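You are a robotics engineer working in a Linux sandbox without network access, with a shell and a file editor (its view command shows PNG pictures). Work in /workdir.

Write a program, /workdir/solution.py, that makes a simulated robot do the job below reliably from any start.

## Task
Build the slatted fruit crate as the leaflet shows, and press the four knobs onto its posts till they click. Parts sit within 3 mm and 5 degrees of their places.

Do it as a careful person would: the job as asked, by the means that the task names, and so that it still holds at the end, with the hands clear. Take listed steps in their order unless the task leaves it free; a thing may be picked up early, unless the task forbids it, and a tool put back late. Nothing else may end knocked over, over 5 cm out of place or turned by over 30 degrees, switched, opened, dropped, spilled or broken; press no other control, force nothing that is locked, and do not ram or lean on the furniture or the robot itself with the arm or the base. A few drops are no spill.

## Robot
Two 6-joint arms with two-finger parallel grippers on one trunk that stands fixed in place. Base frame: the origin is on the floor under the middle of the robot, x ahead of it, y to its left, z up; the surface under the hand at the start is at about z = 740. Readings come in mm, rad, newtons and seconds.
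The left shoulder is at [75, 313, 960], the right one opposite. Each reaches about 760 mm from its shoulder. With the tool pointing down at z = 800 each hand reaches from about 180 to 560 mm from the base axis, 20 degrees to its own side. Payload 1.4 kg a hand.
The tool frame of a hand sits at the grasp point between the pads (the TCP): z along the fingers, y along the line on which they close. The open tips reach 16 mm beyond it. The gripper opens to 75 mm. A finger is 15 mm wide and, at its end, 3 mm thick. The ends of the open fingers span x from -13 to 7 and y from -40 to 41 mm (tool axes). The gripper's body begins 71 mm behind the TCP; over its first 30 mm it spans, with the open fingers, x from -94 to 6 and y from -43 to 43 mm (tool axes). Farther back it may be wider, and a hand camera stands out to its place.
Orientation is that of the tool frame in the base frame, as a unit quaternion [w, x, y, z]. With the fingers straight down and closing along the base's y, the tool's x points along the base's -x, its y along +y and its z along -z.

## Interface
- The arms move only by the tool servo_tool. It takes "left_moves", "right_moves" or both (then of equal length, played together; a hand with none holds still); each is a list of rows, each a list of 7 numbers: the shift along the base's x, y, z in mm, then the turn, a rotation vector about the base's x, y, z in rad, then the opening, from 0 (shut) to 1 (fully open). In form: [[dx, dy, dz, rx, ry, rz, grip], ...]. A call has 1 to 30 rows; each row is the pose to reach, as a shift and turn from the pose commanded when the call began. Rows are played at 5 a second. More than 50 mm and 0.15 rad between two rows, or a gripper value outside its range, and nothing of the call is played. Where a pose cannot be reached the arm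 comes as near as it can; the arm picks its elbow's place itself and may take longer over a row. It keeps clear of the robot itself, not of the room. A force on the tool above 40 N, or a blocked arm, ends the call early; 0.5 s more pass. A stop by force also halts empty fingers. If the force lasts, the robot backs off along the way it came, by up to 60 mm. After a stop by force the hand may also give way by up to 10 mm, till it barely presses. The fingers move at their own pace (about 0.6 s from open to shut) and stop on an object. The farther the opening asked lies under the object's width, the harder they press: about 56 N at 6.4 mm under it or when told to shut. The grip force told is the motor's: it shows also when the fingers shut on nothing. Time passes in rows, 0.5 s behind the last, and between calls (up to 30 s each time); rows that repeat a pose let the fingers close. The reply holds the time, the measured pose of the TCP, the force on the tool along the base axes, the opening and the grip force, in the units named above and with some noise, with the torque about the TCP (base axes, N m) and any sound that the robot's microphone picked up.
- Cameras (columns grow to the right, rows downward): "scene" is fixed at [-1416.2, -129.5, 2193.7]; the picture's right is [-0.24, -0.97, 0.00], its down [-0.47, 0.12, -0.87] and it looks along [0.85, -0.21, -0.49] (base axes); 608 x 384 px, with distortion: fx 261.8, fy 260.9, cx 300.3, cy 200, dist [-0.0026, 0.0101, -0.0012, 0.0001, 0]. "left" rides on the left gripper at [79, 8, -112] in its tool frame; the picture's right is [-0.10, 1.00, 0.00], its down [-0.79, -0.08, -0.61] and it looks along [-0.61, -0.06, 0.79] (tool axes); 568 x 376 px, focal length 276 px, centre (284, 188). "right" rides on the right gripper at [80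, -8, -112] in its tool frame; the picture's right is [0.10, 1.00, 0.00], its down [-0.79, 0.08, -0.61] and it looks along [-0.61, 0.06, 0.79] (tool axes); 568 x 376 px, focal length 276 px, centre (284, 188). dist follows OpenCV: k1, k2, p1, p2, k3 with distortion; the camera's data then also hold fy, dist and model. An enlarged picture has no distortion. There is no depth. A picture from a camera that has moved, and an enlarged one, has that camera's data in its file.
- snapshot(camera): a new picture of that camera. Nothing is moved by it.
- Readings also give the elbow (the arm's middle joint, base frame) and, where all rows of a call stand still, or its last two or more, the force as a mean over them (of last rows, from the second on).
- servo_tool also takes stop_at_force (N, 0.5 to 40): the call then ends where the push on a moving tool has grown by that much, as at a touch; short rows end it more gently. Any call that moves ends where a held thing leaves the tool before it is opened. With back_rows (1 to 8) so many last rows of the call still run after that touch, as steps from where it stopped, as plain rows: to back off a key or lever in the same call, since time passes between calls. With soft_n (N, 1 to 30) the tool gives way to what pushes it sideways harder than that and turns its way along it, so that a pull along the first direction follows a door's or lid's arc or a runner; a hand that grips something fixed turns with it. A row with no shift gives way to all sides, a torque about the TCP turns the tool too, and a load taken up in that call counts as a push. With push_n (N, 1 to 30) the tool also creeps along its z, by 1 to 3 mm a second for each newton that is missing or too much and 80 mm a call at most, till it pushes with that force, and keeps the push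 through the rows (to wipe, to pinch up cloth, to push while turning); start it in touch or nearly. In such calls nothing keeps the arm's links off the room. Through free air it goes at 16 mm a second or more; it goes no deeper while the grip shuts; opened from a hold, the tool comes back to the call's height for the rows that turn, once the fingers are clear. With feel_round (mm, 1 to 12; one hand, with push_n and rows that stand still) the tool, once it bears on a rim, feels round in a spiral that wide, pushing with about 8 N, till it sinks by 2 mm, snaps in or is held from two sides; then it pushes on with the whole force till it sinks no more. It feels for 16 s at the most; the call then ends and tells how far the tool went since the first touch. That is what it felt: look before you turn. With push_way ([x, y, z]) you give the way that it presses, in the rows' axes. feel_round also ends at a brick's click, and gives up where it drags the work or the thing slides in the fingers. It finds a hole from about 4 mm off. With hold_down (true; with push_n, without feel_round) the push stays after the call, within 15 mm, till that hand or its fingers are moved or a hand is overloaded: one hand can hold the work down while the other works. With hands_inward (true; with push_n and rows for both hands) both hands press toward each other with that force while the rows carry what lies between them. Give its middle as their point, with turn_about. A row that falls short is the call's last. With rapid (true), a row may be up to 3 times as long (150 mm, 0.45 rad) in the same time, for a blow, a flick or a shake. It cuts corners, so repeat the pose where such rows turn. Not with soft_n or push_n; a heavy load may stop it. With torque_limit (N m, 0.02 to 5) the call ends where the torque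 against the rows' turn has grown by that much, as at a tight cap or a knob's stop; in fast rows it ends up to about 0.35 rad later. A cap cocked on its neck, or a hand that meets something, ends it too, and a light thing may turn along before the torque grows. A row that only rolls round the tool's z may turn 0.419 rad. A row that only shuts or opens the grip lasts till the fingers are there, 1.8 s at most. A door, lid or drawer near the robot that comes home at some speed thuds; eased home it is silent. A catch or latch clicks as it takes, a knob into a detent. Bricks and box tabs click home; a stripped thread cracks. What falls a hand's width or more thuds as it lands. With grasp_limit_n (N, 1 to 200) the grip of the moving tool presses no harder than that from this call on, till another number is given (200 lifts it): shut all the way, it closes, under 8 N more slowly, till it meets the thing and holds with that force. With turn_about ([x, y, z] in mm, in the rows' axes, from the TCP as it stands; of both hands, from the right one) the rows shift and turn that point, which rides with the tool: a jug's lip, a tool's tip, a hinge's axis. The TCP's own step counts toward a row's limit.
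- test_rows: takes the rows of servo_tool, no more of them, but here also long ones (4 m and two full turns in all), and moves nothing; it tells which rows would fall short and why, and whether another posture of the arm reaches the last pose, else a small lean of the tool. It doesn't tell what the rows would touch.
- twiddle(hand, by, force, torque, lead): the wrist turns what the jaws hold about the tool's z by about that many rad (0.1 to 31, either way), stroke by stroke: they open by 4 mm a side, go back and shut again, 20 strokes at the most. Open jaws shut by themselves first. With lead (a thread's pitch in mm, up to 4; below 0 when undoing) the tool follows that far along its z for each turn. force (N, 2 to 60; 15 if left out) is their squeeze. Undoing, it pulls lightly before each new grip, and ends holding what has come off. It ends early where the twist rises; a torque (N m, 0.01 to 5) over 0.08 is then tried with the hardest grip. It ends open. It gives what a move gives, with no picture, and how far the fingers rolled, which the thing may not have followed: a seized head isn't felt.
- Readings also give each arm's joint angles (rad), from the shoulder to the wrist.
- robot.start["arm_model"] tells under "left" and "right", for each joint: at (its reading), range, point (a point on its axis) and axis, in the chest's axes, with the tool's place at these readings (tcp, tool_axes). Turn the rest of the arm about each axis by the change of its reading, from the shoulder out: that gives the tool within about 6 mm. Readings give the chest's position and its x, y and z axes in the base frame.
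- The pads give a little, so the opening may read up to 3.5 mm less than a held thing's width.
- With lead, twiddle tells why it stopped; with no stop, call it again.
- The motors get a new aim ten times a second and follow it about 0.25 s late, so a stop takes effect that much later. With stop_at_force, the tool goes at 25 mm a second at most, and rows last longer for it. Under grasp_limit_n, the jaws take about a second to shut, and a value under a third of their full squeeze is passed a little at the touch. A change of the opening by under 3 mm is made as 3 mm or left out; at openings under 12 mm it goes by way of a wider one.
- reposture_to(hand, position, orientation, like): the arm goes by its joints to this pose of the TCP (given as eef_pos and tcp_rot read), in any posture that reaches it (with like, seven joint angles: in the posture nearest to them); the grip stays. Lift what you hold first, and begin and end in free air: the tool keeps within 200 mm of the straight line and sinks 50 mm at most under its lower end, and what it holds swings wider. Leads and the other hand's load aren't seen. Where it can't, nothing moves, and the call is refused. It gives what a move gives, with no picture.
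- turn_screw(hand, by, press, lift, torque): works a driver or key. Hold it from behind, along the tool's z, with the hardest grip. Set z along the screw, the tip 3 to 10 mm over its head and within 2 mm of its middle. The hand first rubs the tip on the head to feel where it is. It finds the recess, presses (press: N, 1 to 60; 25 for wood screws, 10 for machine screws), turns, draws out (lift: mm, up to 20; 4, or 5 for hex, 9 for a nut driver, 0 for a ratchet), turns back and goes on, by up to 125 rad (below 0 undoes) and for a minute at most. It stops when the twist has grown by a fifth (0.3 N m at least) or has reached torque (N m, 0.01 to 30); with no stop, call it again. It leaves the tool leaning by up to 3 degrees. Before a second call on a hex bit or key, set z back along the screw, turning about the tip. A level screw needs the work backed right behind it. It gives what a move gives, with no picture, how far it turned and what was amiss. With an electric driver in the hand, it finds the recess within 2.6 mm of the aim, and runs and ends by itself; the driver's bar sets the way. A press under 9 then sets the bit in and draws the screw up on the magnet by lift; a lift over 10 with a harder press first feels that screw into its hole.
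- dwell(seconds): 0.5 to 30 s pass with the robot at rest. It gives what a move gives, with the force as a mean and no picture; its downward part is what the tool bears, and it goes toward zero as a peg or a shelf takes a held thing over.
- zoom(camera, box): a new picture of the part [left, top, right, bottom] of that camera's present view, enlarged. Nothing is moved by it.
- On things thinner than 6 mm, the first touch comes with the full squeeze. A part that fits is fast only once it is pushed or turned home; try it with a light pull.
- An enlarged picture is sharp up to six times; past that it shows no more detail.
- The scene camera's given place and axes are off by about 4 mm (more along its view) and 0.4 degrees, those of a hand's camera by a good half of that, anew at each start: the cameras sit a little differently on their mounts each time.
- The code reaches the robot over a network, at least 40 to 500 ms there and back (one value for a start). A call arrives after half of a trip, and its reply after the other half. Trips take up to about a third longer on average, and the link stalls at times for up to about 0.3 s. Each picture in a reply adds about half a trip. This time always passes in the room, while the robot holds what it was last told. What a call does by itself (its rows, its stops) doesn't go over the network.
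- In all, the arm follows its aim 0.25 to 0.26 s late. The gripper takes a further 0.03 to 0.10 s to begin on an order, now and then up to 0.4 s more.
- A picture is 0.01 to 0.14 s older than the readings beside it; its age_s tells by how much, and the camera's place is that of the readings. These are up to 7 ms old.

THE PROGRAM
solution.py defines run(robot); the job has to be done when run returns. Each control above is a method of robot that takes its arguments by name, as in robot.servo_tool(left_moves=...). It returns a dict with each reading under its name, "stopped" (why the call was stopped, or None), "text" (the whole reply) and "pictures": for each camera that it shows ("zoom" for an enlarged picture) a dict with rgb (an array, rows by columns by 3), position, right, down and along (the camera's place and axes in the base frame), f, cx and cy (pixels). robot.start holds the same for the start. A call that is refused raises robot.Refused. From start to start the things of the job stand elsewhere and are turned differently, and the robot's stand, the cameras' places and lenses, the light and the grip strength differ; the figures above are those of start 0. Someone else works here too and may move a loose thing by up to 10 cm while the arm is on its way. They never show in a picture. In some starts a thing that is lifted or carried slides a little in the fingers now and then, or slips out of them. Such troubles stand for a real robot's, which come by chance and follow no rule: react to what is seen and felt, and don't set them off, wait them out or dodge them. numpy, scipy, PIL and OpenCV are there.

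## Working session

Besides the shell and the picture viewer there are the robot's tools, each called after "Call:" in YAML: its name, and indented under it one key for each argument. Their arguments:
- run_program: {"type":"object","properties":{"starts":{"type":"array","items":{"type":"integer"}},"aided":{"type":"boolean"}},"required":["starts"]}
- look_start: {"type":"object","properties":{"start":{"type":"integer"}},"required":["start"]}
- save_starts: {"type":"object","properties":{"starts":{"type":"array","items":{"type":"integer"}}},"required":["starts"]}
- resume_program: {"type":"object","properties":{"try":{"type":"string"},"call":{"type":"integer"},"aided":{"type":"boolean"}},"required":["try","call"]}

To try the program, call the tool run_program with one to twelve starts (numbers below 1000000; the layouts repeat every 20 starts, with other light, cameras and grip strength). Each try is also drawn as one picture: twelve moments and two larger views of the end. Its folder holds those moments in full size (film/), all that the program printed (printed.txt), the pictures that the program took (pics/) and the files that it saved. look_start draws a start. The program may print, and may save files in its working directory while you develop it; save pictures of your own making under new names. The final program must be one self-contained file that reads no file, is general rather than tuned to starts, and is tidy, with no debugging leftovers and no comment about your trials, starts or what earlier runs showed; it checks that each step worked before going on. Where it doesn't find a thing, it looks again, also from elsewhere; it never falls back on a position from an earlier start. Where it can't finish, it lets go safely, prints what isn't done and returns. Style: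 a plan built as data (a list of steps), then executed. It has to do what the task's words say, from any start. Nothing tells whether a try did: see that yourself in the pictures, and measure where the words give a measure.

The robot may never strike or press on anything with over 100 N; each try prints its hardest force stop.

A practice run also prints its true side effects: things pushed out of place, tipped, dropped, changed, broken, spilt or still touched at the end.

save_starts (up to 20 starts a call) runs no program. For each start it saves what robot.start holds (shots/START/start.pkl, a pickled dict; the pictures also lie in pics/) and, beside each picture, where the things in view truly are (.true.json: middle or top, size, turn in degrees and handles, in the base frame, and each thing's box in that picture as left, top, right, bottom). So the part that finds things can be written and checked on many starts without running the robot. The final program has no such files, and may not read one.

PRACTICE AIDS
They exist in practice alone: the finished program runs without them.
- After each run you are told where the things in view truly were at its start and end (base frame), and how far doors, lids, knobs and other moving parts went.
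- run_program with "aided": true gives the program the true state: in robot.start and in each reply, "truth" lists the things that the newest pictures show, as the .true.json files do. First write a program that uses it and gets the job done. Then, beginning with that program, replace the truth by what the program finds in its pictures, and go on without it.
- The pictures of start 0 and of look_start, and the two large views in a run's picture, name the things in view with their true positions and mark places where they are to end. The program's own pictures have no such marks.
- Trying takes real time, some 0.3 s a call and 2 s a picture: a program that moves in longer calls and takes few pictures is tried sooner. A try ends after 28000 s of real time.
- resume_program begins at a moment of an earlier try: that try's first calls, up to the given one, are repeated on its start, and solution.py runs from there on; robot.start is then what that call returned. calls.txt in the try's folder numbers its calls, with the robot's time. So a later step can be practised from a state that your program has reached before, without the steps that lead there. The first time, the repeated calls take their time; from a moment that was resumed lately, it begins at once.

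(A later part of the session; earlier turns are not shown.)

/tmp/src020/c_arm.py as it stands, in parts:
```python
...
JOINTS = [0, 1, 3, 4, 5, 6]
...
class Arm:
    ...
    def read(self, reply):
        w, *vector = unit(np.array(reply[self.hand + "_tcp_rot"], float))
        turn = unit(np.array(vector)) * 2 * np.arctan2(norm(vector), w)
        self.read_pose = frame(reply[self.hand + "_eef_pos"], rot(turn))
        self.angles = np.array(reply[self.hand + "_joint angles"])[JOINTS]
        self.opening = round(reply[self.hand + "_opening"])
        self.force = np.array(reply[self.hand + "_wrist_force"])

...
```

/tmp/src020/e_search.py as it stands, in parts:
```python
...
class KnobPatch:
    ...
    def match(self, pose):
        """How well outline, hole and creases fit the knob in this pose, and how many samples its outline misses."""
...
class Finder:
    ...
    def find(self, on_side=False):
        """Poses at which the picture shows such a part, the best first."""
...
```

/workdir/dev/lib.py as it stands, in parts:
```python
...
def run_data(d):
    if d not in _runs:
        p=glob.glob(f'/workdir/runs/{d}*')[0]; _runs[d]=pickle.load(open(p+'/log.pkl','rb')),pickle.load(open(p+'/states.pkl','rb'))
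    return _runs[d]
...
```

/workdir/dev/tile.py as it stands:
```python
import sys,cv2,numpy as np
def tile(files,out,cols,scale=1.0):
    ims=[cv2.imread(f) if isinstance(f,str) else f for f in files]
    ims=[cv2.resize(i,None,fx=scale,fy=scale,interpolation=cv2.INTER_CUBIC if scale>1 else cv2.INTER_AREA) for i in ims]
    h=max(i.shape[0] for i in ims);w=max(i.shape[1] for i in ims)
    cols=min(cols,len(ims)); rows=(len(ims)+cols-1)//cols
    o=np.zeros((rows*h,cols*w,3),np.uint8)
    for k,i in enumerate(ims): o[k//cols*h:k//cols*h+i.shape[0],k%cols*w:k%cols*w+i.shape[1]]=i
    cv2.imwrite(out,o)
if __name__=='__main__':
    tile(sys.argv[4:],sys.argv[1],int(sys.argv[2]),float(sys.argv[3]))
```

View /workdir/runs/020_start603/film.png

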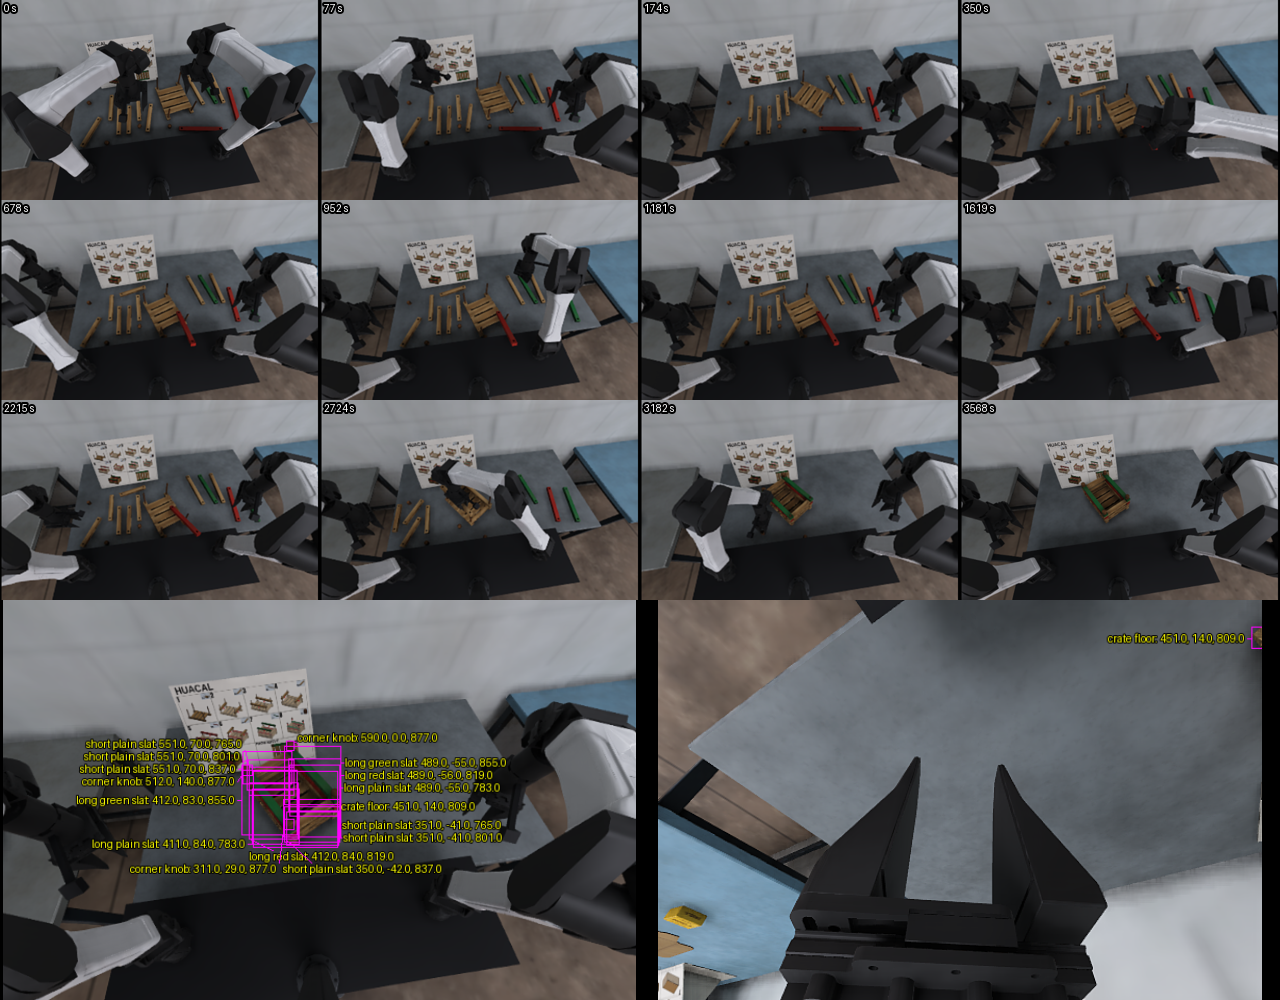

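```bash
cd /workdir && export OMP_NUM_THREADS=1 OPENBLAS_NUM_THREADS=1 && cat > dev/calls.py <<'E'
"""usage: calls.py RUN first last"""
exec(open('/workdir/dev/lib.py').read())
log,states=run_data(sys.argv[1])
for i in range(int(sys.argv[2]),int(sys.argv[3])+1):
    n,a,r=log[i][:3]
    if n!='servo_tool': print(i,n); continue
    h=[k for k in a if 'moves' in k][0].split('_')[0]; rows=np.array(a[h+'_moves'])
    if not isinstance(r,dict): print(i,h,len(rows),r); continue
    t=[l[:260] for l in r.get('text','').splitlines() if not l.startswith(('left_','right_','chest','time_s'))]
    print(i,h[0],len(rows),rows[-1].round(2),'pos',r[h+'_eef_pos'],'q',np.round(r[h+'_joint angles'],2)[JOINTS],'o',r[h+'_opening'],'F',r[h+'_wrist_force'],t)
E
python3 dev/calls.py 020_start603 75 125; sed -n '/^\[75\] pull/,/^\[128\]/p' runs/020_start603/notes.txt | cut -c1-160
```

```text
75 snapshot
76 l 3 [-0.12  0.23 54.73  0.    0.   -0.    0.48] pos [222.7, -70.8, 875.2] q [1.14 0.81 1.12 1.27 1.56 0.07] o 35.7 F [1.9, -4.6, -0.8] ["left joints allow a turn about the tool's z of: [2.094, -1.92]", 'head pan, tilt: [-0.141, 1.079]']
77 l 21 [ 11.46 463.14 103.53  -0.04  -0.15   1.73   0.48] pos [235.0, 392.6, 978.7] q [-0.52 -0.2   2.    1.25  1.56  0.14] o 35.7 F [-0.6, -0.2, 0.8] ["left joints allow a turn about the tool's z of: [2.443, -2.094]", 'head pan, tilt: [-0.141, 1.079]']
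78 l 1 [-1.21  0.42 -0.15  0.    0.01  0.    0.48] pos [233.8, 393.1, 978.8] q [-0.53 -0.21  2.    1.25  1.56  0.14] o 35.7 F [1.7, 0.6, 0.8] ["left joints allow a turn about the tool's z of: [2.443, -2.094]", 'head pan, tilt: [-0.141, 1.079]']
79 r 7 [117.65 131.93 -25.64   0.03   0.1    0.78   0.32] pos [336.9, -270.5, 953.1] q [ 0.14  0.22  1.7   1.25  1.61 -0.03] o 24.1 F [-4.2, -1.4, -1.7] ["right joints allow a turn about the tool's z of: [2.094, -2.094]", 'head pan, tilt: [-0.141, 1.079]']
80 snapshot
81 r 2 [ -0.48  -0.42 -45.5   -0.     0.01   0.     0.32] pos [337.1, -270.8, 907.9] q [ 0.14  0.26  1.83  1.09  1.61 -0.03] o 24.1 F [4.4, 1.0, 0.2] ["right joints allow a turn about the tool's z of: [2.094, -2.094]", 'head pan, tilt: [-0.141, 1.079]']
82 snapshot
83 r 9 [ -0.55   0.17 -57.49   0.    -0.    -0.     0.32] pos [336.8, -270.9, 850.5] q [ 0.14  0.34  1.97  0.86  1.61 -0.04] o 24.1 F [0.4, 0.3, 0.6] ["right joints allow a turn about the tool's z of: [2.094, -2.094]", 'head pan, tilt: [-0.141, 1.079]']
84 snapshot
85 r 3 [0. 0. 0. 0. 0. 0. 0.] pos [336.5, -270.9, 850.2] q [ 0.14  0.34  1.97  0.86  1.61 -0.04] o 9.0 F [-0.7, 0.7, 2.4] ["right joints allow a turn about the tool's z of: [2.094, -2.094]", 'head pan, tilt: [-0.141, 1.079]']
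86 r 24 [ 79.23 -35.34   1.36   0.02   0.04   0.94   0.  ] pos [415.8, -306.6, 851.2] q [ 0.11  0.52  1.7   0.95  1.61 -1.  ] o 9.0 F [-4.2, -1.1, -0.4] ["right joints allow a turn about the tool's z of: [3.142, -1.047]", 'head pan, tilt: [-0.141, 1.079]']
87 r 7 [24.74 12.   -0.25  0.01  0.01  0.28  0.  ] pos [439.4, -295.5, 851.2] q [ 0.14  0.57  1.61  0.98  1.61 -1.24] o 9.3 F [-2.0, -1.9, 0.0] ["right joints allow a turn about the tool's z of: [3.491, -0.698]", 'head pan, tilt: [-0.141, 1.079]']
88 r 3 [0.   0.   0.   0.   0.   0.   0.48] pos [440.2, -295.3, 851.2] q [ 0.14  0.57  1.61  0.98  1.61 -1.25] o 36.2 F [-2.0, -1.1, 0.2] ["right joints allow a turn about the tool's z of: [3.491, -0.698]", 'head pan, tilt: [-0.141, 1.079]']
89 r 6 [ 0.14  0.05 72.41 -0.    0.    0.    0.48] pos [440.0, -293.8, 922.5] q [ 0.14  0.5   1.43  1.24  1.61 -1.25] o 36.2 F [-0.3, 0.1, -1.7] ["right joints allow a turn about the tool's z of: [3.491, -0.698]", 'head pan, tilt: [-0.141, 1.079]']
90 snapshot
91 r 17 [-220.22 -108.91   56.09   -0.     -0.16   -2.      0.48] pos [220.0, -403.9, 978.6] q [-0.55 -0.22  2.01  1.26  1.62  0.06] o 36.2 F [2.7, -1.4, 2.4] ["right joints allow a turn about the tool's z of: [2.094, -2.269]", 'head pan, tilt: [-0.141, 1.079]']
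92 l 18 [ 142.78 -377.4  -148.26    0.04   -0.09   -0.6     0.51] pos [374.2, 15.6, 830.9] q [0.71 0.68 1.5  0.82 1.68 0.76] o 38.9 F [-3.6, 1.8, -0.2] ["left joints allow a turn about the tool's z of: [2.967, -1.222]", 'head pan, tilt: [-0.141, 1.079]']
93 snapshot
94 l 2 [  3.12  -0.82 -44.54  -0.    -0.01   0.     0.51] pos [377.4, 13.1, 787.8] q [0.7  0.75 1.55 0.68 1.68 0.77] o 38.9 F [-1.0, 0.2, 1.8] ["left joints allow a turn about the tool's z of: [2.967, -1.222]", 'head pan, tilt: [-0.141, 1.079]']
95 snapshot
96 l 4 [  0.12   1.43 -25.29  -0.    -0.    -0.     0.51] pos [377.5, 15.0, 761.9] q [0.7  0.8  1.58 0.61 1.68 0.77] o 38.9 F [-3.1, 3.6, 1.3] ["left joints allow a turn about the tool's z of: [2.967, -1.222]", 'head pan, tilt: [-0.141, 1.079]']
97 snapshot
98 l 3 [0. 0. 0. 0. 0. 0. 0.] pos [378.1, 14.9, 761.5] q [0.7  0.8  1.58 0.61 1.68 0.77] o 22.9 F [1.7, -2.2, 0.4] ["left joints allow a turn about the tool's z of: [2.967, -1.222]", 'head pan, tilt: [-0.141, 1.079]']
99 l 4 [ 0.03  0.02 31.83  0.   -0.    0.    0.  ] pos [377.5, 15.5, 791.6] q [0.7  0.74 1.55 0.7  1.68 0.77] o 22.9 F [-0.9, -0.1, -1.8] ["left joints allow a turn about the tool's z of: [2.967, -1.222]", 'head pan, tilt: [-0.141, 1.079]']
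100 snapshot
101 l 2 [-3.83  3.33 30.51  0.    0.   -0.    0.  ] pos [374.5, 18.9, 822.2] q [0.7  0.68 1.54 0.78 1.68 0.77] o 22.9 F [0.5, 0.5, -2.2] ["left joints allow a turn about the tool's z of: [2.967, -1.222]", 'head pan, tilt: [-0.141, 1.079]']
102 l 12 [ 84.81 162.31  -0.74  -0.02  -0.02  -1.32   0.  ] pos [459.6, 181.9, 822.1] q [ 0.3   0.68  1.53  0.83  1.39 -0.94] o 22.9 F [-6.2, 1.7, 1.2] ["left joints allow a turn about the tool's z of: [1.047, -3.142]", 'head pan, tilt: [-0.141, 1.079]']
103 l 4 [ 70.51 -20.88 -26.7    0.     0.01  -0.     0.  ] pos [529.5, 160.0, 797.3] q [ 0.3   1.03  1.    1.02  1.39 -0.94] o 22.9 F [-8.4, 2.5, 0.4] ["left joints allow a turn about the tool's z of: [1.047, -3.142]", 'head pan, tilt: [-0.141, 1.079]']
104 snapshot
105 l 6 [  0.44   3.13 -34.91  -0.01  -0.     0.     0.  ] pos [530.2, 163.6, 761.7] q [ 0.29  1.07  1.06  0.91  1.39 -0.94] o 22.9 F [9.5, -4.5, 0.7] ["left joints allow a turn about the tool's z of: [1.047, -3.142]", 'head pan, tilt: [-0.141, 1.079]']
106 l 3 [0.   0.   0.   0.   0.   0.   0.48] pos [531.1, 163.0, 761.8] q [ 0.29  1.08  1.05  0.92  1.39 -0.94] o 36.0 F [0.3, -0.3, 0.2] ["left joints allow a turn about the tool's z of: [1.047, -3.142]", 'head pan, tilt: [-0.141, 1.079]']
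107 l 4 [ 0.14 -0.03 54.83  0.    0.    0.    0.48] pos [530.3, 162.8, 813.9] q [ 0.29  1.01  0.97  1.07  1.39 -0.94] o 36.0 F [-2.2, 0.0, -0.7] ["left joints allow a turn about the tool's z of: [1.047, -3.142]", 'head pan, tilt: [-0.141, 1.079]']
108 snapshot
109 l 16 [-297.28  231.54  163.83    0.05    0.13    1.91    0.48] pos [234.0, 394.6, 978.3] q [-0.54 -0.2   2.    1.25  1.56  0.13] o 36.0 F [2.1, -0.4, 0.2] ["left joints allow a turn about the tool's z of: [2.443, -2.094]", 'head pan, tilt: [-0.141, 1.079]']
110 r 17 [   8.44  204.49 -108.08   -0.03    0.15    2.02    0.51] pos [228.1, -198.7, 871.3] q [ 0.72 -0.04  2.32  0.89  1.61 -0.69] o 39.1 F [0.8, 1.6, 1.2] ["right joints allow a turn about the tool's z of: [2.967, -1.396]", 'head pan, tilt: [-0.141, 1.079]']
111 r 2 [  0.3   -0.85 -42.14  -0.    -0.01   0.01   0.51] pos [228.8, -199.7, 829.5] q [ 0.72  0.06  2.42  0.69  1.61 -0.7 ] o 39.1 F [-1.1, 0.5, 2.0] ["right joints allow a turn about the tool's z of: [2.967, -1.396]", 'head pan, tilt: [-0.141, 1.079]']
112 snapshot
113 r 2 [  0.57   2.28 -43.72   0.01   0.01   0.     0.51] pos [230.2, -197.9, 785.5] q [ 0.72  0.2   2.49  0.47  1.61 -0.7 ] o 39.1 F [-1.3, -0.9, 2.0] ["right joints allow a turn about the tool's z of: [2.967, -0.349]", 'head pan, tilt: [-0.141, 1.079]']
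114 snapshot
115 r 4 [ -1.49   1.11 -24.01   0.     0.01   0.     0.51] pos [228.1, -196.9, 761.8] q [ 0.72  0.3   2.5   0.36  1.6  -0.7 ] o 39.1 F [-0.2, -1.1, 1.8] ["right joints allow a turn about the tool's z of: [2.967, -0.349]", 'head pan, tilt: [-0.141, 1.079]']
116 snapshot
117 r 3 [0. 0. 0. 0. 0. 0. 0.] pos [227.6, -196.9, 760.8] q [ 0.72  0.31  2.5   0.37  1.6  -0.7 ] o 23.2 F [-0.7, -1.4, 2.6] ["right joints allow a turn about the tool's z of: [2.967, -0.349]", 'head pan, tilt: [-0.141, 1.079]']
118 r 4 [-0.19 -0.15 31.93 -0.    0.   -0.    0.  ] pos [229.0, -196.3, 792.8] q [ 0.72  0.18  2.47  0.52  1.6  -0.7 ] o 23.2 F [-2.3, -1.8, -0.6] ["right joints allow a turn about the tool's z of: [2.967, -0.349]", 'head pan, tilt: [-0.141, 1.079]']
119 snapshot
120 r 4 [-0.73 -0.63 80.06 -0.    0.   -0.    0.  ] pos [227.9, -196.2, 873.0] q [ 0.72 -0.04  2.31  0.9   1.6  -0.7 ] o 23.2 F [0.2, -0.2, -2.5] ["right joints allow a turn about the tool's z of: [2.967, -1.396]", 'head pan, tilt: [-0.141, 1.079]']
121 r 23 [  48.17 -279.81   -3.64   -0.05   -0.07   -2.74    0.  ] pos [332.7, -551.7, 877.3] q [-0.75  0.26  1.95  0.55  1.65  0.34] o 33.3 F [9.6, -20.4, 2.2] ["right joints allow a turn about the tool's z of: [1.396, -2.793]", 'head pan, tilt: [-0.141, 1.079]']
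122 r 22 [-104.41  354.94   -4.2    -0.17    0.55    2.48    0.  ] pos [214.5, -132.5, 871.3] q [1.07 0.4  1.95 1.14 1.95 0.14] o 27.3 F [10.1, 1.0, 12.0] ["right hand out of reach, approached as far as the arm can: row 21 (row 21: the arm would meet the robot's body; short by 3.0 mm and 0.035 rad)", "right joints allow a turn about the tool's z of: [2.094, -0.698]", 'the right upper arm leant on something, up to 21 N', 'head pan, tilt: [-0.141, 1.079]']
123 r 4 [-0.05 -0.1  51.93 -0.    0.    0.    0.  ] pos [189.7, -103.5, 902.3] q [1.08 0.33 1.85 1.24 1.74 0.15] o 25.2 F [0.3, 6.1, -3.9] ["right joints allow a turn about the tool's z of: [2.094, -2.094]", 'the right upper arm leant on something, up to 19 N', 'head pan, tilt: [-0.141, 1.079]']
124 r 7 [  56.43 -166.47  -81.05    0.27    0.15    0.6     0.  ] pos [234.9, -226.6, 871.8] q [ 0.71  0.09  2.26  0.99  1.75 -0.7 ] o 0.0 F [1.4, 0.3, 1.9] ["right joints allow a turn about the tool's z of: [2.967, -1.396]", 'the right upper arm leant on something, up to 11 N', 'head pan, tilt: [-0.141, 1.079]', 'stopped in row 5 (right hand): the held thing left the tool; the commanded pose is now the measured one']
125 r 3 [0.   0.   0.   0.   0.   0.   0.48] pos [232.0, -228.0, 872.6] q [ 0.71  0.09  2.26  1.    1.75 -0.7 ] o 36.0 F [-0.5, 0.2, 0.7] ["right joints allow a turn about the tool's z of: [2.967, -1.396]", 'head pan, tilt: [-0.141, 1.079]']
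[75] pull right [-114.  -80.  110.] to [ 388. -160.] 80.0
[80]   look r [-0.2  0.2  0. ] c87 l99 l100 l90 l97 s99 s95 s97 s96 s94 k100
[82]   look r [ 0.1 -0.4  0. ] c87 l98 l87 l92 s99 s98 s92 s90 k100
[84]   look r [-0.1 -0.   0.7] c92 l93 l97 l99 s99 s86
[84]   at crate [-0.2  0.7 -0.8] [ 0.1  0.  -0.1]
[90] amiss {crate: array([1992.78,    0.05])}
[90] gone {crate: array([2029.03,    0.04])}
[90]   found crate [ 463. -152.  740.] 51.0 
[90]   look r [-0.3  1.3  0.3] l100 l100 s89 s0 k100 c87
[90] crate place [ 400.   -140.      1.39] cost 1.54 [short plain slat]
[90] take left short plain slat [439.  20. 749.] hold [-59.   0.  12.] 0.2
[93]   look l [-1.   1.1 -0.8] c92 l81 l97 s71 s100 s99 s99 s100
[95]   look l [-0.4 -0.1  0.2] c83 l90 s79 s100 s100 s100 s97
[97]   look l [0.1 0.7 0.5] c94 l90 s85 s100 s91
[97]   at short plain slat [-0.9  0.1  0.6] [-0.  -0.  -0.3]
[100]   look l [-0.9  0.3 -0.3] c81 l90 s94 s99 s100 s100 s90
[100] set down short plain slat [550. 110. 749.] -75.0
[104]   look l [ 0.2 -1.8  1.7] c97 l45 l85 s86 s100 s100 s100
[108]   look l [ 0.1 -0.6  0.8] c94 l45 l92 s100 s100 s99 s100
[108] crate place [ 376.   -140.      0.69] cost 1.55 [long red slat]
[108] take right long red slat [ 216. -289.  749.] hold [102.   0.  10.] 0.0
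[112]   odds [231. -70. 752.] [ 0. -0.  1.] 40
[112]   look r [-1.6 -0.9 -1.2] c96 l100 s100 s96 k100
[114]   look r [-0.1 -0.8 -0.8] c89 l100 s97 s97
[116]   look r [ 0.9 -1.   0.4] c73 l100
[116]   at long red slat [-0.4  0.8 -0.8] [ 0.4 -0.4 -0.3]
[119]   look r [-0.7 -0.1 -1.6] c90 l99 s100 s98
[119] set down long red slat [ 260. -380.  749.] -75.0
[121] short of the goal [-57.16  75.27 -10.1    0.33   0.23  -0.21]
[122] FAIL bring the floor within reach: the arm could not follow its way
[123] set down long red slat [ 250. -360.  749.] 90.0
[124] stopped: stopped in row 5 (right hand): the held thing left the tool; the commanded pose is now the measured one []
[124] lost at [ 221. -316.  879.]
[124] FAIL bring the floor within reach: the long red slat slipped out of the fingers
[128] amiss {crate: array([1148.58,    0.06]), knob: array([93.8,  0. ])}
```

```bash
cd /workdir && export OMP_NUM_THREADS=1 OPENBLAS_NUM_THREADS=1 && cat > dev/holds.py <<'E'
"""openings of knob holds, leaning, slips"""
exec(open('/workdir/dev/lib.py').read()); import re,os,collections
kinds=collections.Counter(); rows=[]
for d in sorted(sum((glob.glob(f'/workdir/runs/{b}_*') for b in sys.argv[1:]),[])):
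    if not os.path.exists(d+'/log.pkl'): continue
    log=pickle.load(open(d+'/log.pkl','rb')); notes=open(d+'/notes.txt').read().splitlines()
    for i,e in enumerate(log):
        r=e[2]
        if isinstance(r,dict):
            for l in r.get('text','').splitlines():
                if not l.startswith(('left_','right_','chest','time_s','head pan')) and 'joints allow' not in l and i:
                    kinds[re.sub(r'-?[\d.]+','#',l)[:90]]+=1
                    if 'leant' in l: print(d[-12:],i,l)
    for k,l in enumerate(notes):
        m=re.match(r'\[(\d+)\] take (\w+) knob .*hold \[(.*)\] (\S+)',l)
        if m:
            i0=int(m[1]); h=m[2]; nxt=next((int(re.match(r'\[(\d+)',x)[1]) for x in notes[k+1:] if re.match(r'\[\d+\] (take|FAIL)',x)),len(log)-1)
            op=[log[i][2][h+'_opening'] for i in range(i0+1,nxt+1) if log[i][0]=='servo_tool' and isinstance(log[i][2],dict) and h+'_moves' in log[i][1] and log[i][1][h+'_moves'][-1][6]==0]
            at=next((x for x in notes[k+1:k+14] if ' at knob' in x),'')
            if op: rows.append((float(m[4]),op[0],op[1] if len(op)>1 else -1,op[-1],min(op),d[-12:],i0,at[at.find('knob')+4:]))
for k,v in kinds.most_common(): print(v,k)
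for t in sorted({r[0] for r in rows}):
    a=np.array([r[1:5] for r in rows if r[0]==t]); print(t,len(a),'first',np.percentile(a[:,0],[0,25,50,75,100]),'last',np.percentile(a[:,2],[0,25,50,75,100]))
for r in rows:
    if r[4]<21.3: print(r)
E
python3 dev/holds.py 017 018 019 020; grep -h "lost at\|slipped" runs/01[789]_*/notes.txt runs/020*/notes.txt | cut -c1-120
```

```text
020_start603 122 the right upper arm leant on something, up to 21 N
020_start603 123 the right upper arm leant on something, up to 19 N
020_start603 124 the right upper arm leant on something, up to 11 N
020_start603 1640 the left forearm leant on something, up to 14 N
9606 taken
655 stops so far: #, the hardest at # N
102 heard: snap
73 right hand out of reach, approached as far as the arm can: row # (row #: the arm would mee
38 stops so far: #
13 heard: thud
11 left hand out of reach, approached as far as the arm can: row # (row #: the arm can't take
9 left hand out of reach, approached as far as the arm can: row # (row #: the arm would meet
8 stopped in row # (right hand): the held thing left the tool; the commanded pose is now the
6 left hand out of reach, approached as far as the arm can: row # (row #: joint # at its end
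3 the right upper arm leant on something, up to # N
2 stopped in row # (left hand): the held thing left the tool; the commanded pose is now the 
1 right hand out of reach, approached as far as the arm can: row # (row #: joint # at its en
1 stopped in row # (left hand): the force on the tool passed its limit at # N (the readings 
1 heard: thud, thud
1 the left forearm leant on something, up to # N
1 stopped in row # (left hand): the arm was blocked; the commanded pose is now the measured 
-1.57 1 first [22.6 22.6 22.6 22.6 22.6] last [22.6 22.6 22.6 22.6 22.6]
-1.27 1 first [22.5 22.5 22.5 22.5 22.5] last [22.5 22.5 22.5 22.5 22.5]
-1.12 1 first [22.8 22.8 22.8 22.8 22.8] last [22.8 22.8 22.8 22.8 22.8]
-0.97 2 first [22.5  22.65 22.8  22.95 23.1 ] last [22.5  22.65 22.8  22.95 23.1 ]
-0.82 1 first [22.6 22.6 22.6 22.6 22.6] last [22.6 22.6 22.6 22.6 22.6]
-0.75 3 first [22.4 22.4 22.4 22.5 22.6] last [22.4 22.4 22.4 22.5 22.6]
-0.45 1 first [22.6 22.6 22.6 22.6 22.6] last [22.6 22.6 22.6 22.6 22.6]
-0.35 1 first [22.5 22.5 22.5 22.5 22.5] last [22.5 22.5 22.5 22.5 22.5]
-0.25 2 first [22.8  22.82 22.85 22.88 22.9 ] last [22.8  22.82 22.85 22.88 22.9 ]
-0.05 40 first [22.3  22.58 22.7  22.8  23.  ] last [ 0.   19.05 22.6  22.8  23.  ]
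0.0 62 first [22.4 22.6 22.8 22.9 28. ] last [ 0.  22.5 22.6 22.8 28. ]
0.05 4 first [22.4  22.55 22.6  22.65 22.8 ] last [22.4  22.55 22.6  22.65 22.8 ]
0.15 19 first [22.3 22.5 22.6 22.8 22.9] last [ 0.   22.4  22.6  22.75 22.9 ]
0.3 26 first [22.4 22.5 22.8 22.8 23. ] last [ 0.  22.5 22.7 22.8 23. ]
0.45 16 first [21.7  22.58 22.8  22.82 23.  ] last [ 0.   22.48 22.7  22.82 23.  ]
0.6 27 first [ 0.  22.5 22.6 22.9 23. ] last [ 0.   22.35 22.6  22.8  23.  ]
0.75 1 first [22.8 22.8 22.8 22.8 22.8] last [22.6 22.6 22.6 22.6 22.6]
0.85 2 first [22.4 22.5 22.6 22.7 22.8] last [22.4 22.5 22.6 22.7 22.8]
0.97 7 first [22.5 22.6 22.8 22.8 22.9] last [22.5 22.6 22.8 22.8 22.9]
1.12 4 first [22.4 22.4 22.4 22.5 22.8] last [22.4 22.4 22.4 22.5 22.8]
1.27 1 first [22.8 22.8 22.8 22.8 22.8] last [22.4 22.4 22.4 22.4 22.4]
(-0.05, 22.4, 22.4, 0.0, 0.0, '017_start301', 60, ' [-0.3 -1.6 -1.4] [-0.4 -0.  -0.1]')
(0.15, 22.8, 22.8, 0.0, 0.0, '017_start305', 82, ' [-0.7 -0.9 -2.8] [-0.1  0.2  0.1]')
(0.45, 22.8, 22.8, 0.0, 0.0, '017_start307', 780, ' [0.7 1.1 0.2] [ 0.2 -0.1 -0.4]')
(-0.05, 22.4, 22.4, 0.0, 0.0, '017_start310', 80, ' [-0.5  0.6  0.3] [ 0.1 -0.2 -0.2]')
(0.0, 22.8, 22.8, 0.0, 0.0, '017_start310', 879, ' [ 0.3  0.4 -0.8] [-0.1 -0.1 -0.1]')
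(0.0, 23.1, 23.1, 0.0, 0.0, '017_start310', 1219, ' [ 0.1 -0.  -1.2] [-0.1  0.2  0.1]')
(0.0, 22.9, 22.9, 0.0, 0.0, '017_start315', 507, ' [ 0.3 -0.3 -0.2] [-0.1 -0.  -0.2]')
(0.0, 22.9, 22.9, 0.0, 0.0, '017_start315', 882, ' [-0.2  0.7  0.7] [-0.  -0.3  0.5]')
(0.0, 22.9, 22.9, 0.0, 0.0, '017_start315', 1085, ' [-0.4  0.6  0.2] [-0.1  0.3  0.3]')
(0.6, 23.0, 23.0, 0.0, 0.0, '017_start316', 634, ' [-0.4  0.4 -0.9] [ 0.4 -0.1 -0.2]')
(0.6, 23.0, 23.0, 0.0, 0.0, '017_start316', 651, ' [-0.6  0.4 -0.1] [-0.1 -0.   0.1]')
(0.3, 22.8, 22.8, 0.0, 0.0, '017_start318', 476, ' [-0.6  0.8  1. ] [-0.1 -0.   0.3]')
(0.15, 22.5, 22.5, 0.0, 0.0, '017_start318', 521, ' [-0.7  0.6  1.1] [ 0.2  0.3 -0.3]')
(0.0, 22.5, 22.5, 0.0, 0.0, '017_start318', 909, ' [ 0.3 -0.1  0.4] [-0.1 -0.1 -0.6]')
(-0.05, 22.7, 22.7, 9.2, 9.2, '017_start319', 61, ' [ 0.2 -0.9 -1.1] [-0.1 -0.3  0. ]')
(0.6, 22.7, 22.7, 0.0, 0.0, '017_start319', 675, ' [-1.4 -0.2  1. ] [-0.1  0.1  0.1]')
(-0.05, 22.6, 22.6, 9.2, 9.2, '019_start500', 69, ' [-0.4 -1.3  0.1] [-0.4 -0.2  0.2]')
(0.15, 22.8, 22.6, 9.2, 9.2, '019_start505', 93, ' [-0.4 -0.3 -0.6] [-0.1 -0.4  0. ]')
(-0.05, 22.8, 22.8, 9.1, 9.1, '019_start508', 82, ' [-0.4  0.1 -2.6] [ 0.2  0.1 -0.1]')
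(-0.05, 22.6, 22.6, 9.3, 9.0, '019_start513', 80, ' [0.4 0.1 0.1] [-0.3  0.1  0.2]')
(-0.05, 22.6, 22.6, 8.9, 8.9, '019_start517', 46, ' [-1.7  0.5 -0.5] [-0.1  0.1  0.1]')
(-0.05, 22.8, 22.8, 9.2, 9.2, '019_start519', 61, ' [0.8 0.6 0.4] [ 0.  -0.1  0.1]')
(-0.05, 22.9, 22.9, 9.2, 9.2, '020_start606', 43, ' [-0.   0.5 -0.8] [ 0.1 -0.1  0.1]')
(-0.05, 22.9, 22.9, 9.0, 9.0, '020_start608', 79, '')
(0.6, 0.0, -1, 0.0, 0.0, '020_start614', 478, ' [ 1.8  1.  -0.6] [ 0.2 -0.  -0. ]')
(0.6, 21.2, 21.2, 0.0, 0.0, '020_start614', 497, ' [1.1 0.3 0.2] [-0.  -0.2 -0.2]')
[73] lost at [363.  80. 817.]
[73] FAIL bring the floor within reach: the knob slipped out of the fingers
[100] lost at [455.  17. 835.]
[100] FAIL bring the floor within reach: the knob slipped out of the fingers
[183] lost at [540. 160. 839.]
[183] FAIL first two short slats: the short plain slat slipped out of the fingers
[358] lost at [497. 154. 815.]
[358] FAIL first two short slats: the short plain slat slipped out of the fingers
[398] lost at [ 319. -396.  854.]
[398] FAIL first two short slats: the short plain slat slipped out of the fingers
[91] lost at [530.  -0. 797.]
[91] FAIL bring the floor within reach: the short plain slat slipped out of the fingers
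[223] lost at [ 337. -172.  882.]
[260] lost at [ 456. -308.  796.]
[260] FAIL two long plain slats: the long plain slat slipped out of the fingers
[295] lost at [ 562. -343.  797.]
[295] FAIL two long plain slats: the long plain slat slipped out of the fingers
[355] lost at [589.  77. 815.]
[355] FAIL second two short slats: the short plain slat slipped out of the fingers
[371] lost at [590.  64. 837.]
[371] FAIL second two short slats: the short plain slat slipped out of the fingers
[390] lost at [564. 150. 802.]
[390] FAIL second two short slats: the short plain slat slipped out of the fingers
[565] lost at [564.  87. 853.]
[565] FAIL last two short slats: the short plain slat slipped out of the fingers
[667] lost at [381. -37. 878.]
[793] lost at [639. 355. 799.]
[793] FAIL four knobs: the knob slipped out of the fingers
[91] lost at [497.  55. 812.]
[91] FAIL bring the floor within reach: the knob slipped out of the fingers
[365] lost at [348. 336. 826.]
[365] FAIL first two short slats: the short plain slat slipped out of the fingers
[502] lost at [448. 527. 857.]
[502] FAIL two long plain slats: the long plain slat slipped out of the fingers
[548] lost at [617. 270. 851.]
[548] FAIL second two short slats: the short plain slat slipped out of the fingers
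[589] lost at [624. 379. 833.]
[589] FAIL second two short slats: the short plain slat slipped out of the fingers
[661] lost at [ 429. -593.  822.]
[661] FAIL two long red slats: the long red slat slipped out of the fingers
[804] lost at [ 332. -374.  800.]
[804] FAIL two long green slats: the long green slat slipped out of the fingers
[892] lost at [435. 302. 830.]
[892] FAIL four knobs: the knob slipped out of the fingers
[1232] lost at [509. 234. 822.]
[1232] FAIL four knobs: the knob slipped out of the fingers
[107] lost at [530. 222. 867.]
[107] FAIL first two short slats: the short plain slat slipped out of the fingers
[190] lost at [ 493. -501.  836.]
[190] FAIL two long plain slats: the long plain slat slipped out of the fingers
[328] lost at [ 586. -561.  879.]
[328] FAIL two long red slats: the long red slat slipped out of the fingers
[381] lost at [ 513. -196.  877.]
[520] lost at [428. -13. 841.]
[520] FAIL four knobs: the knob slipped out of the fingers
[893] lost at [ 313. -350.  849.]
[893] FAIL four knobs: the knob slipped out of the fingers
[1096] lost at [ 298. -386.  846.]
[1096] FAIL four knobs: the knob slipped out of the fingers
[78] lost at [496.  66. 851.]
[78] FAIL bring the floor within reach: the short plain slat slipped out of the fingers
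[258] lost at [499. 199. 859.]
[258] FAIL second two short slats: the short plain slat slipped out of the fingers
[382] lost at [ 469. -556.  797.]
[382] FAIL two long red slats: the long red slat slipped out of the fingers
[397] lost at [ 467. -538.  860.]
[397] FAIL two long red slats: the long red slat slipped out of the fingers
[412] lost at [ 485. -486.  811.]
[412] FAIL two long red slats: the long red slat slipped out of the fingers
[454] lost at [393. 300. 857.]
[454] FAIL last two short slats: the short plain slat slipped out of the fingers
[495] lost at [403. 344. 843.]
[495] FAIL last two short slats: the short plain slat slipped out of the fingers
[518] lost at [516. -20. 876.]
[603] lost at [ 436. -663.  822.]
[603] FAIL two long green slats: the long green slat slipped out of the fingers
[647] lost at [324.  54. 820.]
[647] FAIL four knobs: the knob slipped out of the fingers
[662] lost at [300. -21. 837.]
[662] FAIL four knobs: the knob slipped out of the fingers
[78] lost at [ 518. -209.  877.]
[233] lost at [ 285. -197.  881.]
[298] lost at [ 433. -581.  847.]
[298] FAIL two long red slats: the long red slat slipped out of the fingers
[489] lost at [301.  48. 870.]
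[489] FAIL four knobs: the knob slipped out of the fingers
[534] lost at [305. -35. 800.]
[534] FAIL four knobs: the knob slipped out of the fingers
[920] lost at [281. -46. 882.]
[920] FAIL four knobs: the knob slipped out of the fingers
[118] lost at [ 581. -163.  878.]
[157] lost at [545. 226. 820.]
[157] FAIL first two short slats: the short plain slat slipped out of the fingers
[172] lost at [547. 238. 842.]
[172] FAIL first two short slats: the short plain slat slipped out of the fingers
[239] lost at [ 510. -413.  862.]
[239] FAIL two long plain slats: the long plain slat slipped out of the fingers
[307] lost at [563. 381. 863.]
[307] FAIL second two short slats: the short plain slat slipped out of the fingers
[322] lost at [588. 340. 825.]
[322] FAIL second two short slats: the short plain slat slipped out of the fingers
[380] lost at [ 515. -368.  843.]
[380] FAIL two long red slats: the long red slat slipped out of the fingers
[395] lost at [ 510. -509.  820.]
[395] FAIL two long red slats: the long red slat slipped out of the fingers
[493] lost at [352. 259. 853.]
[493] FAIL last two short slats: the short plain slat slipped out of the fingers
[573] lost at [507. 465. 825.]
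[573] FAIL last two short slats: the short plain slat slipped out of the fingers
[688] lost at [ 300. -258.  805.]
[688] FAIL four knobs: the knob slipped out of the fingers
[350] lost at [ 465. -546.  885.]
[350] FAIL two long red slats: the long red slat slipped out of the fingers
[434] lost at [ 523. -721.  779.]
[434] FAIL two long green slats: the long green slat slipped out of the fingers
[124] lost at [ 221. -316.  879.]
[124] FAIL bring the floor within reach: the long red slat slipped out of the fingers
[1215] lost at [ 351. -290.  778.]
[1215] FAIL two long red slats: the long red slat slipped out of the fingers
[1341] lost at [ 343. -675.  779.]
[1341] FAIL two long green slats: the long green slat slipped out of the fingers
[236] lost at [521. 405. 867.]
[236] FAIL second two short slats: the short plain slat slipped out of the fingers
[178] lost at [ 535. -344.  865.]
[178] FAIL two long plain slats: the long plain slat slipped out of the fingers
[466] lost at [ 464. -452.  926.]
[466] FAIL two long green slats: the long green slat slipped out of the fingers
[283] lost at [569. 386. 831.]
[283] FAIL second two short slats: the short plain slat slipped out of the fingers
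[521] lost at [599. -54. 887.]
```

```bash
cd /workdir && cat src/a_geometry.py | sed -n 1,264p
```

```text
"""Builds the slatted fruit crate and presses the four knobs onto its posts.

The arms' readings are too coarse to thread a slat onto two posts, so every
step is guided by the hand cameras: a 3D model of all parts is fitted to the
edges in each picture, and one Kalman filter keeps the parts' poses together
with the arms' errors. The job is a list of steps (PLAN) that Builder executes.
Lengths are in mm and angles in rad; poses are 4 x 4 matrices.
"""
import functools
import itertools
from collections import namedtuple

import cv2
import numpy as np

HANDS = ("left", "right")
TABLE_Z = 740.0
SLAT_WIDTH, SLAT_HEIGHT = 24.0, 18.0
HOLE_RADIUS, HOLE_INSET = 6.0, 15.0
SLAT_LENGTH = {"short": 190.0, "long": 260.0}
POST_X, POST_Y = 115.0, 80.0
POST_RADIUS, POST_TOP = 5.0, 139.0
RUNNER_HEIGHT = 15.0
KNOB_RADIUS, KNOB_HEIGHT, KNOB_DEPTH = 12.0, 24.0, 14.5
BACKGROUND, WOOD, BROWN, RED, GREEN, BLACK = range(6)
UP = np.array([0.0, 0.0, 1.0])


# ---------------------------------------------------------------- geometry

def rot(vector):
    return cv2.Rodrigues(np.asarray(vector, float))[0]


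def rotvec(matrix):
    return cv2.Rodrigues(np.ascontiguousarray(matrix[:3, :3]))[0].ravel()


def frame(position=(0, 0, 0), rotation=np.eye(3)):
    pose = np.eye(4)
    pose[:3, :3], pose[:3, 3] = rotation, position
    return pose


def flat(x, y, z, yaw):
    """A level pose, or many of them."""
    x, y, z, yaw = np.broadcast_arrays(x, y, z, yaw)
    cos, sin, zero = np.cos(yaw), np.sin(yaw), np.zeros(yaw.shape)
    rows = [cos, -sin, zero, x, sin, cos, zero, y, zero, zero, zero + 1, z, zero, zero, zero, zero + 1]
    return np.stack(rows, axis=-1).reshape(*yaw.shape, 4, 4)


def pitched(angle):
    return frame(rotation=rot((0, angle, 0)))


def grid(*axes):
    return np.stack(np.meshgrid(*axes, indexing="ij"), axis=-1).reshape(-1, len(axes)).astype(float)


def inv(pose):
    return frame(-pose[:3, :3].T @ pose[:3, 3], pose[:3, :3].T)


def apply(pose, points):
    """Points taken through a pose, or through each of many poses."""
    shift = pose[:3, 3] if pose.ndim == 2 else pose[..., None, :3, 3]
    return np.asarray(points, float) @ np.swapaxes(pose[..., :3, :3], -1, -2) + shift


def yaw_of(pose):
    return np.arctan2(pose[..., 1, 0], pose[..., 0, 0])


def heading_of(pose):
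    """The yaw of a pose that may be pitched by any angle."""
    return np.arctan2(-pose[..., 0, 1], pose[..., 1, 1])


def wrap(angle, period=2 * np.pi):
    return (angle + period / 2) % period - period / 2


def norm(vectors):
    return np.linalg.norm(vectors, axis=-1)


def unit(vectors):
    return vectors / (norm(vectors)[..., None] + 1e-12)


def difference(goal, pose):
    """The shift and the turn, in base axes, that take pose to goal."""
    return np.r_[goal[:3, 3] - pose[:3, 3], rotvec(goal[:3, :3] @ pose[:3, :3].T)]


def separation(first, second, lever=0.0):
    """How far apart two poses are; a turn counts as the arc that it makes at this lever."""
    return norm(difference(first, second) * np.repeat([1, lever], 3))


def displaced(pose, step):
    return frame(pose[:3, 3] + step[:3], rot(step[3:]) @ pose[:3, :3])


def raised(pose, height):
    return frame(UP * height) @ pose


def line(start, goal, step, turn=0.11):
    """Poses along the straight way to goal, at most step and turn apart."""
    way = difference(goal, start)
    count = int(max(norm(way[:3]) / step, norm(way[3:]) / turn)) + 1
    return [displaced(start, way * k / count) for k in range(1, count + 1)]


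def twists(axes, centre):
    """Twists (6 x 6) of shifts along three axes and of turns about them at centre."""
    return np.block([[axes, np.cross(centre, axes.T).T], [np.zeros((3, 3)), axes]])


def tool_down(heading, tilt=0.0):
    """Fingers down, camera looking toward heading, tips swung that way by tilt."""
    return rot(UP * heading) @ rot((0, -tilt, 0)) @ np.diag([-1.0, 1.0, -1.0])


class Solid:
    """A convex solid through stacked polygons, with sample points on its edges."""

    def __init__(self, rings, colour, spacing=3.0):
        rings = np.asarray(rings, float)
        self.colour = colour
        self.corners = rings.reshape(-1, 3)
        self.centre = self.corners.mean(0)
        self.radius = norm(self.corners - self.centre).max()
        bands, n = len(rings) - 1, rings.shape[1]
        ahead = np.roll(rings, -1, axis=1)
        sides = unit(np.cross(ahead[:-1] - rings[:-1], rings[1:] - rings[:-1]))
        self.normals = np.vstack([sides.reshape(-1, 3), -UP, UP])
        self.offsets = (self.normals @ self.corners.T).max(1)
        edges = []
        for k, i in itertools.product(range(bands + 1), range(n)):
            below = (k - 1) * n + i if k else bands * n
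            above = k * n + i if k < bands else bands * n + 1
            edges.append((rings[k, i], ahead[k, i], below, above))
            if k < bands:
                edges.append((rings[k, i], rings[k + 1, i], k * n + (i - 1) % n, k * n + i))
        points, steps, faces = [], [], []
        for a, b, *pair in edges:
            count = max(1, round(norm(b - a) / spacing))
            points += [a + (b - a) * (j + 0.5) / count for j in range(count)]
            steps += [(b - a) / count] * count
            faces += [pair] * count
        self.points, self.steps, self.faces = np.array(points), np.array(steps), np.array(faces)
        self.sharp = (self.normals[self.faces[:, 0]] * self.normals[self.faces[:, 1]]).sum(1) < 0.3

    def hit(self, origin, rays):
        """How far each unit ray goes before it enters the solid (inf if it misses), and by which face."""
        distance, face = np.full(len(rays), np.inf), np.zeros(len(rays), int)
        to_centre = self.centre - origin
        near = np.flatnonzero(to_centre @ to_centre - (rays @ to_centre) ** 2 < self.radius ** 2)
        slope = rays[near] @ self.normals.T
        t = (self.offsets - self.normals @ origin) / np.where(np.abs(slope) < 1e-9, 1e-9, slope)
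        entries = np.where(slope < 0, t, -np.inf)
        enter, leave = entries.max(1), np.where(slope < 0, np.inf, t).min(1)
        distance[near] = np.where((enter < leave) & (enter > 0), enter, np.inf)
        face[near] = entries.argmax(1)
        return distance, face

    def clearance(self, points):
        """A lower bound of the points' distances from the solid; negative inside."""
        return (points @ self.normals.T - self.offsets).max(-1)


def rectangle(x0, x1, y0, y1, z):
    return [(x0, y0, z), (x1, y0, z), (x1, y1, z), (x0, y1, z)]


def circle(x, y, z, radius, n=20):
    angles = np.arange(n) * 2 * np.pi / n
    return np.c_[x + radius * np.cos(angles), y + radius * np.sin(angles), np.full(n, z)]


def box(x, y, length, width, z0, z1, colour):
    outline = (x - length / 2, x + length / 2, y - width / 2, y + width / 2)
    return Solid([rectangle(*outline, z0), rectangle(*outline, z1)], colour)


def turned(x, y, profile, colour):
    return Solid([circle(x, y, z, radius) for z, radius in profile], colour)


POSTS = [(i * POST_X, j * POST_Y) for i, j in ((1, 1), (1, -1), (-1, -1), (-1, 1))]


def crate_solids():
    """The crate floor; its origin lies on the table and its x runs along the runners."""
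    runners = [box(0, j * POST_Y, 260, 24, 0, RUNNER_HEIGHT, WOOD) for j in (-1, 1)]
    boards = [box(i * 50.0, 0, 39.6, 183.6, RUNNER_HEIGHT, RUNNER_HEIGHT + 6, WOOD) for i in (-1.5, -0.5, 0.5, 1.5)]
    gaps = [box(0, 0, 150, 182, RUNNER_HEIGHT, RUNNER_HEIGHT + 5.5, BLACK)]
    profile = [(RUNNER_HEIGHT, POST_RADIUS), (POST_TOP - 6, POST_RADIUS), (POST_TOP, 3.0)]
    return runners + boards + gaps + [turned(x, y, profile, BROWN) for x, y in POSTS]


def knob_solids():
    half = KNOB_HEIGHT / 2
    return [turned(0, 0, [(-half, KNOB_RADIUS), (half - 3, KNOB_RADIUS), (half, KNOB_RADIUS - 3)], BROWN)]


@functools.lru_cache(None)
def gripper_solids(opening):
    """Rail and fingers in the tool frame."""
    solids = [box(-43.5, 0, 101, 88, -101, -64, BLACK)]
    sections = [(-66, -94, 29.0), (-48, -62, 23.0), (-18, -26, 9.0), (16, -5, 3.0)]
    for side, pair in itertools.product((-1, 1), zip(sections, sections[1:])):
        rings = [rectangle(back, 7, *sorted((side * opening / 2, side * (opening / 2 + thick))), z)
                 for z, back, thick in pair]
        solids.append(Solid(rings, BLACK, spacing=8.0))
    return solids


WRIST = turned(-44, 0, [(-250, 45.0), (-101, 34.0)], BLACK)
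CAMERA = [box(79, 0, 44, 50, -136, -94, BLACK), box(20, 0, 100, 30, -134, -114, BLACK)]


# A knob stands, is upside down, or lies on its side in one of many directions.
STANCES = np.array([np.eye(4), pitched(np.pi), *flat(0, 0, 0, np.arange(24) * np.pi / 12) @ pitched(np.pi / 2)])
CERTAIN = 150.0  # the largest lead of one stance's odds over another's


def unlike_stances(pose):
    return STANCES[:, :3, 2] @ pose[:3, 2] < 0.8


class Part:
    """A part. Its pose (None while unknown) is relative to its parent: the table (None), an arm or the crate.

    It has a seat once it is known to sit in its place on the crate.
    """

    def __init__(self, kind, colour):
        self.kind, self.colour = kind, colour
        self.parent = self.pose = self.last_pose = self.slot = None
        self.seat = None
        self.rims = np.zeros((0, 2, 3))
        if kind == "crate":
            self.solids, self.size = crate_solids(), np.array([260.0, 184.0, POST_TOP])
        elif kind == "knob":
            self.solids, self.size = knob_solids(), np.full(3, KNOB_HEIGHT)
            self.odds = -CERTAIN * unlike_stances(np.eye(4))
        else:
            self.size = np.array([SLAT_LENGTH[kind], SLAT_WIDTH, SLAT_HEIGHT])
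            self.solids = [box(0, 0, *self.size[:2], -SLAT_HEIGHT / 2, SLAT_HEIGHT / 2, colour)]
            self.holes = np.array([(i * (self.size[0] / 2 - HOLE_INSET), 0, 0) for i in (-1, 1)])
            rims = [circle(x, 0, z * SLAT_HEIGHT / 2, HOLE_RADIUS, 16)[::z]
                    for x in self.holes[:, 0] for z in (-1, 1)]
            self.rims = np.vstack([np.stack([r, (np.roll(r, -1, 0) - np.roll(r, 1, 0)) / 2], 1) for r in rims])
        points = np.vstack([p for solid in self.solids for p in (solid.corners, solid.points)])
        self.cloud = points[np.unique(points // 4, axis=0, return_index=True)[1]]

    def __repr__(self):
        name = {WOOD: "plain ", RED: "red ", GREEN: "green "}.get(self.colour)
        return f"{self.kind} {name}slat" if self.kind in SLAT_LENGTH else self.kind
```

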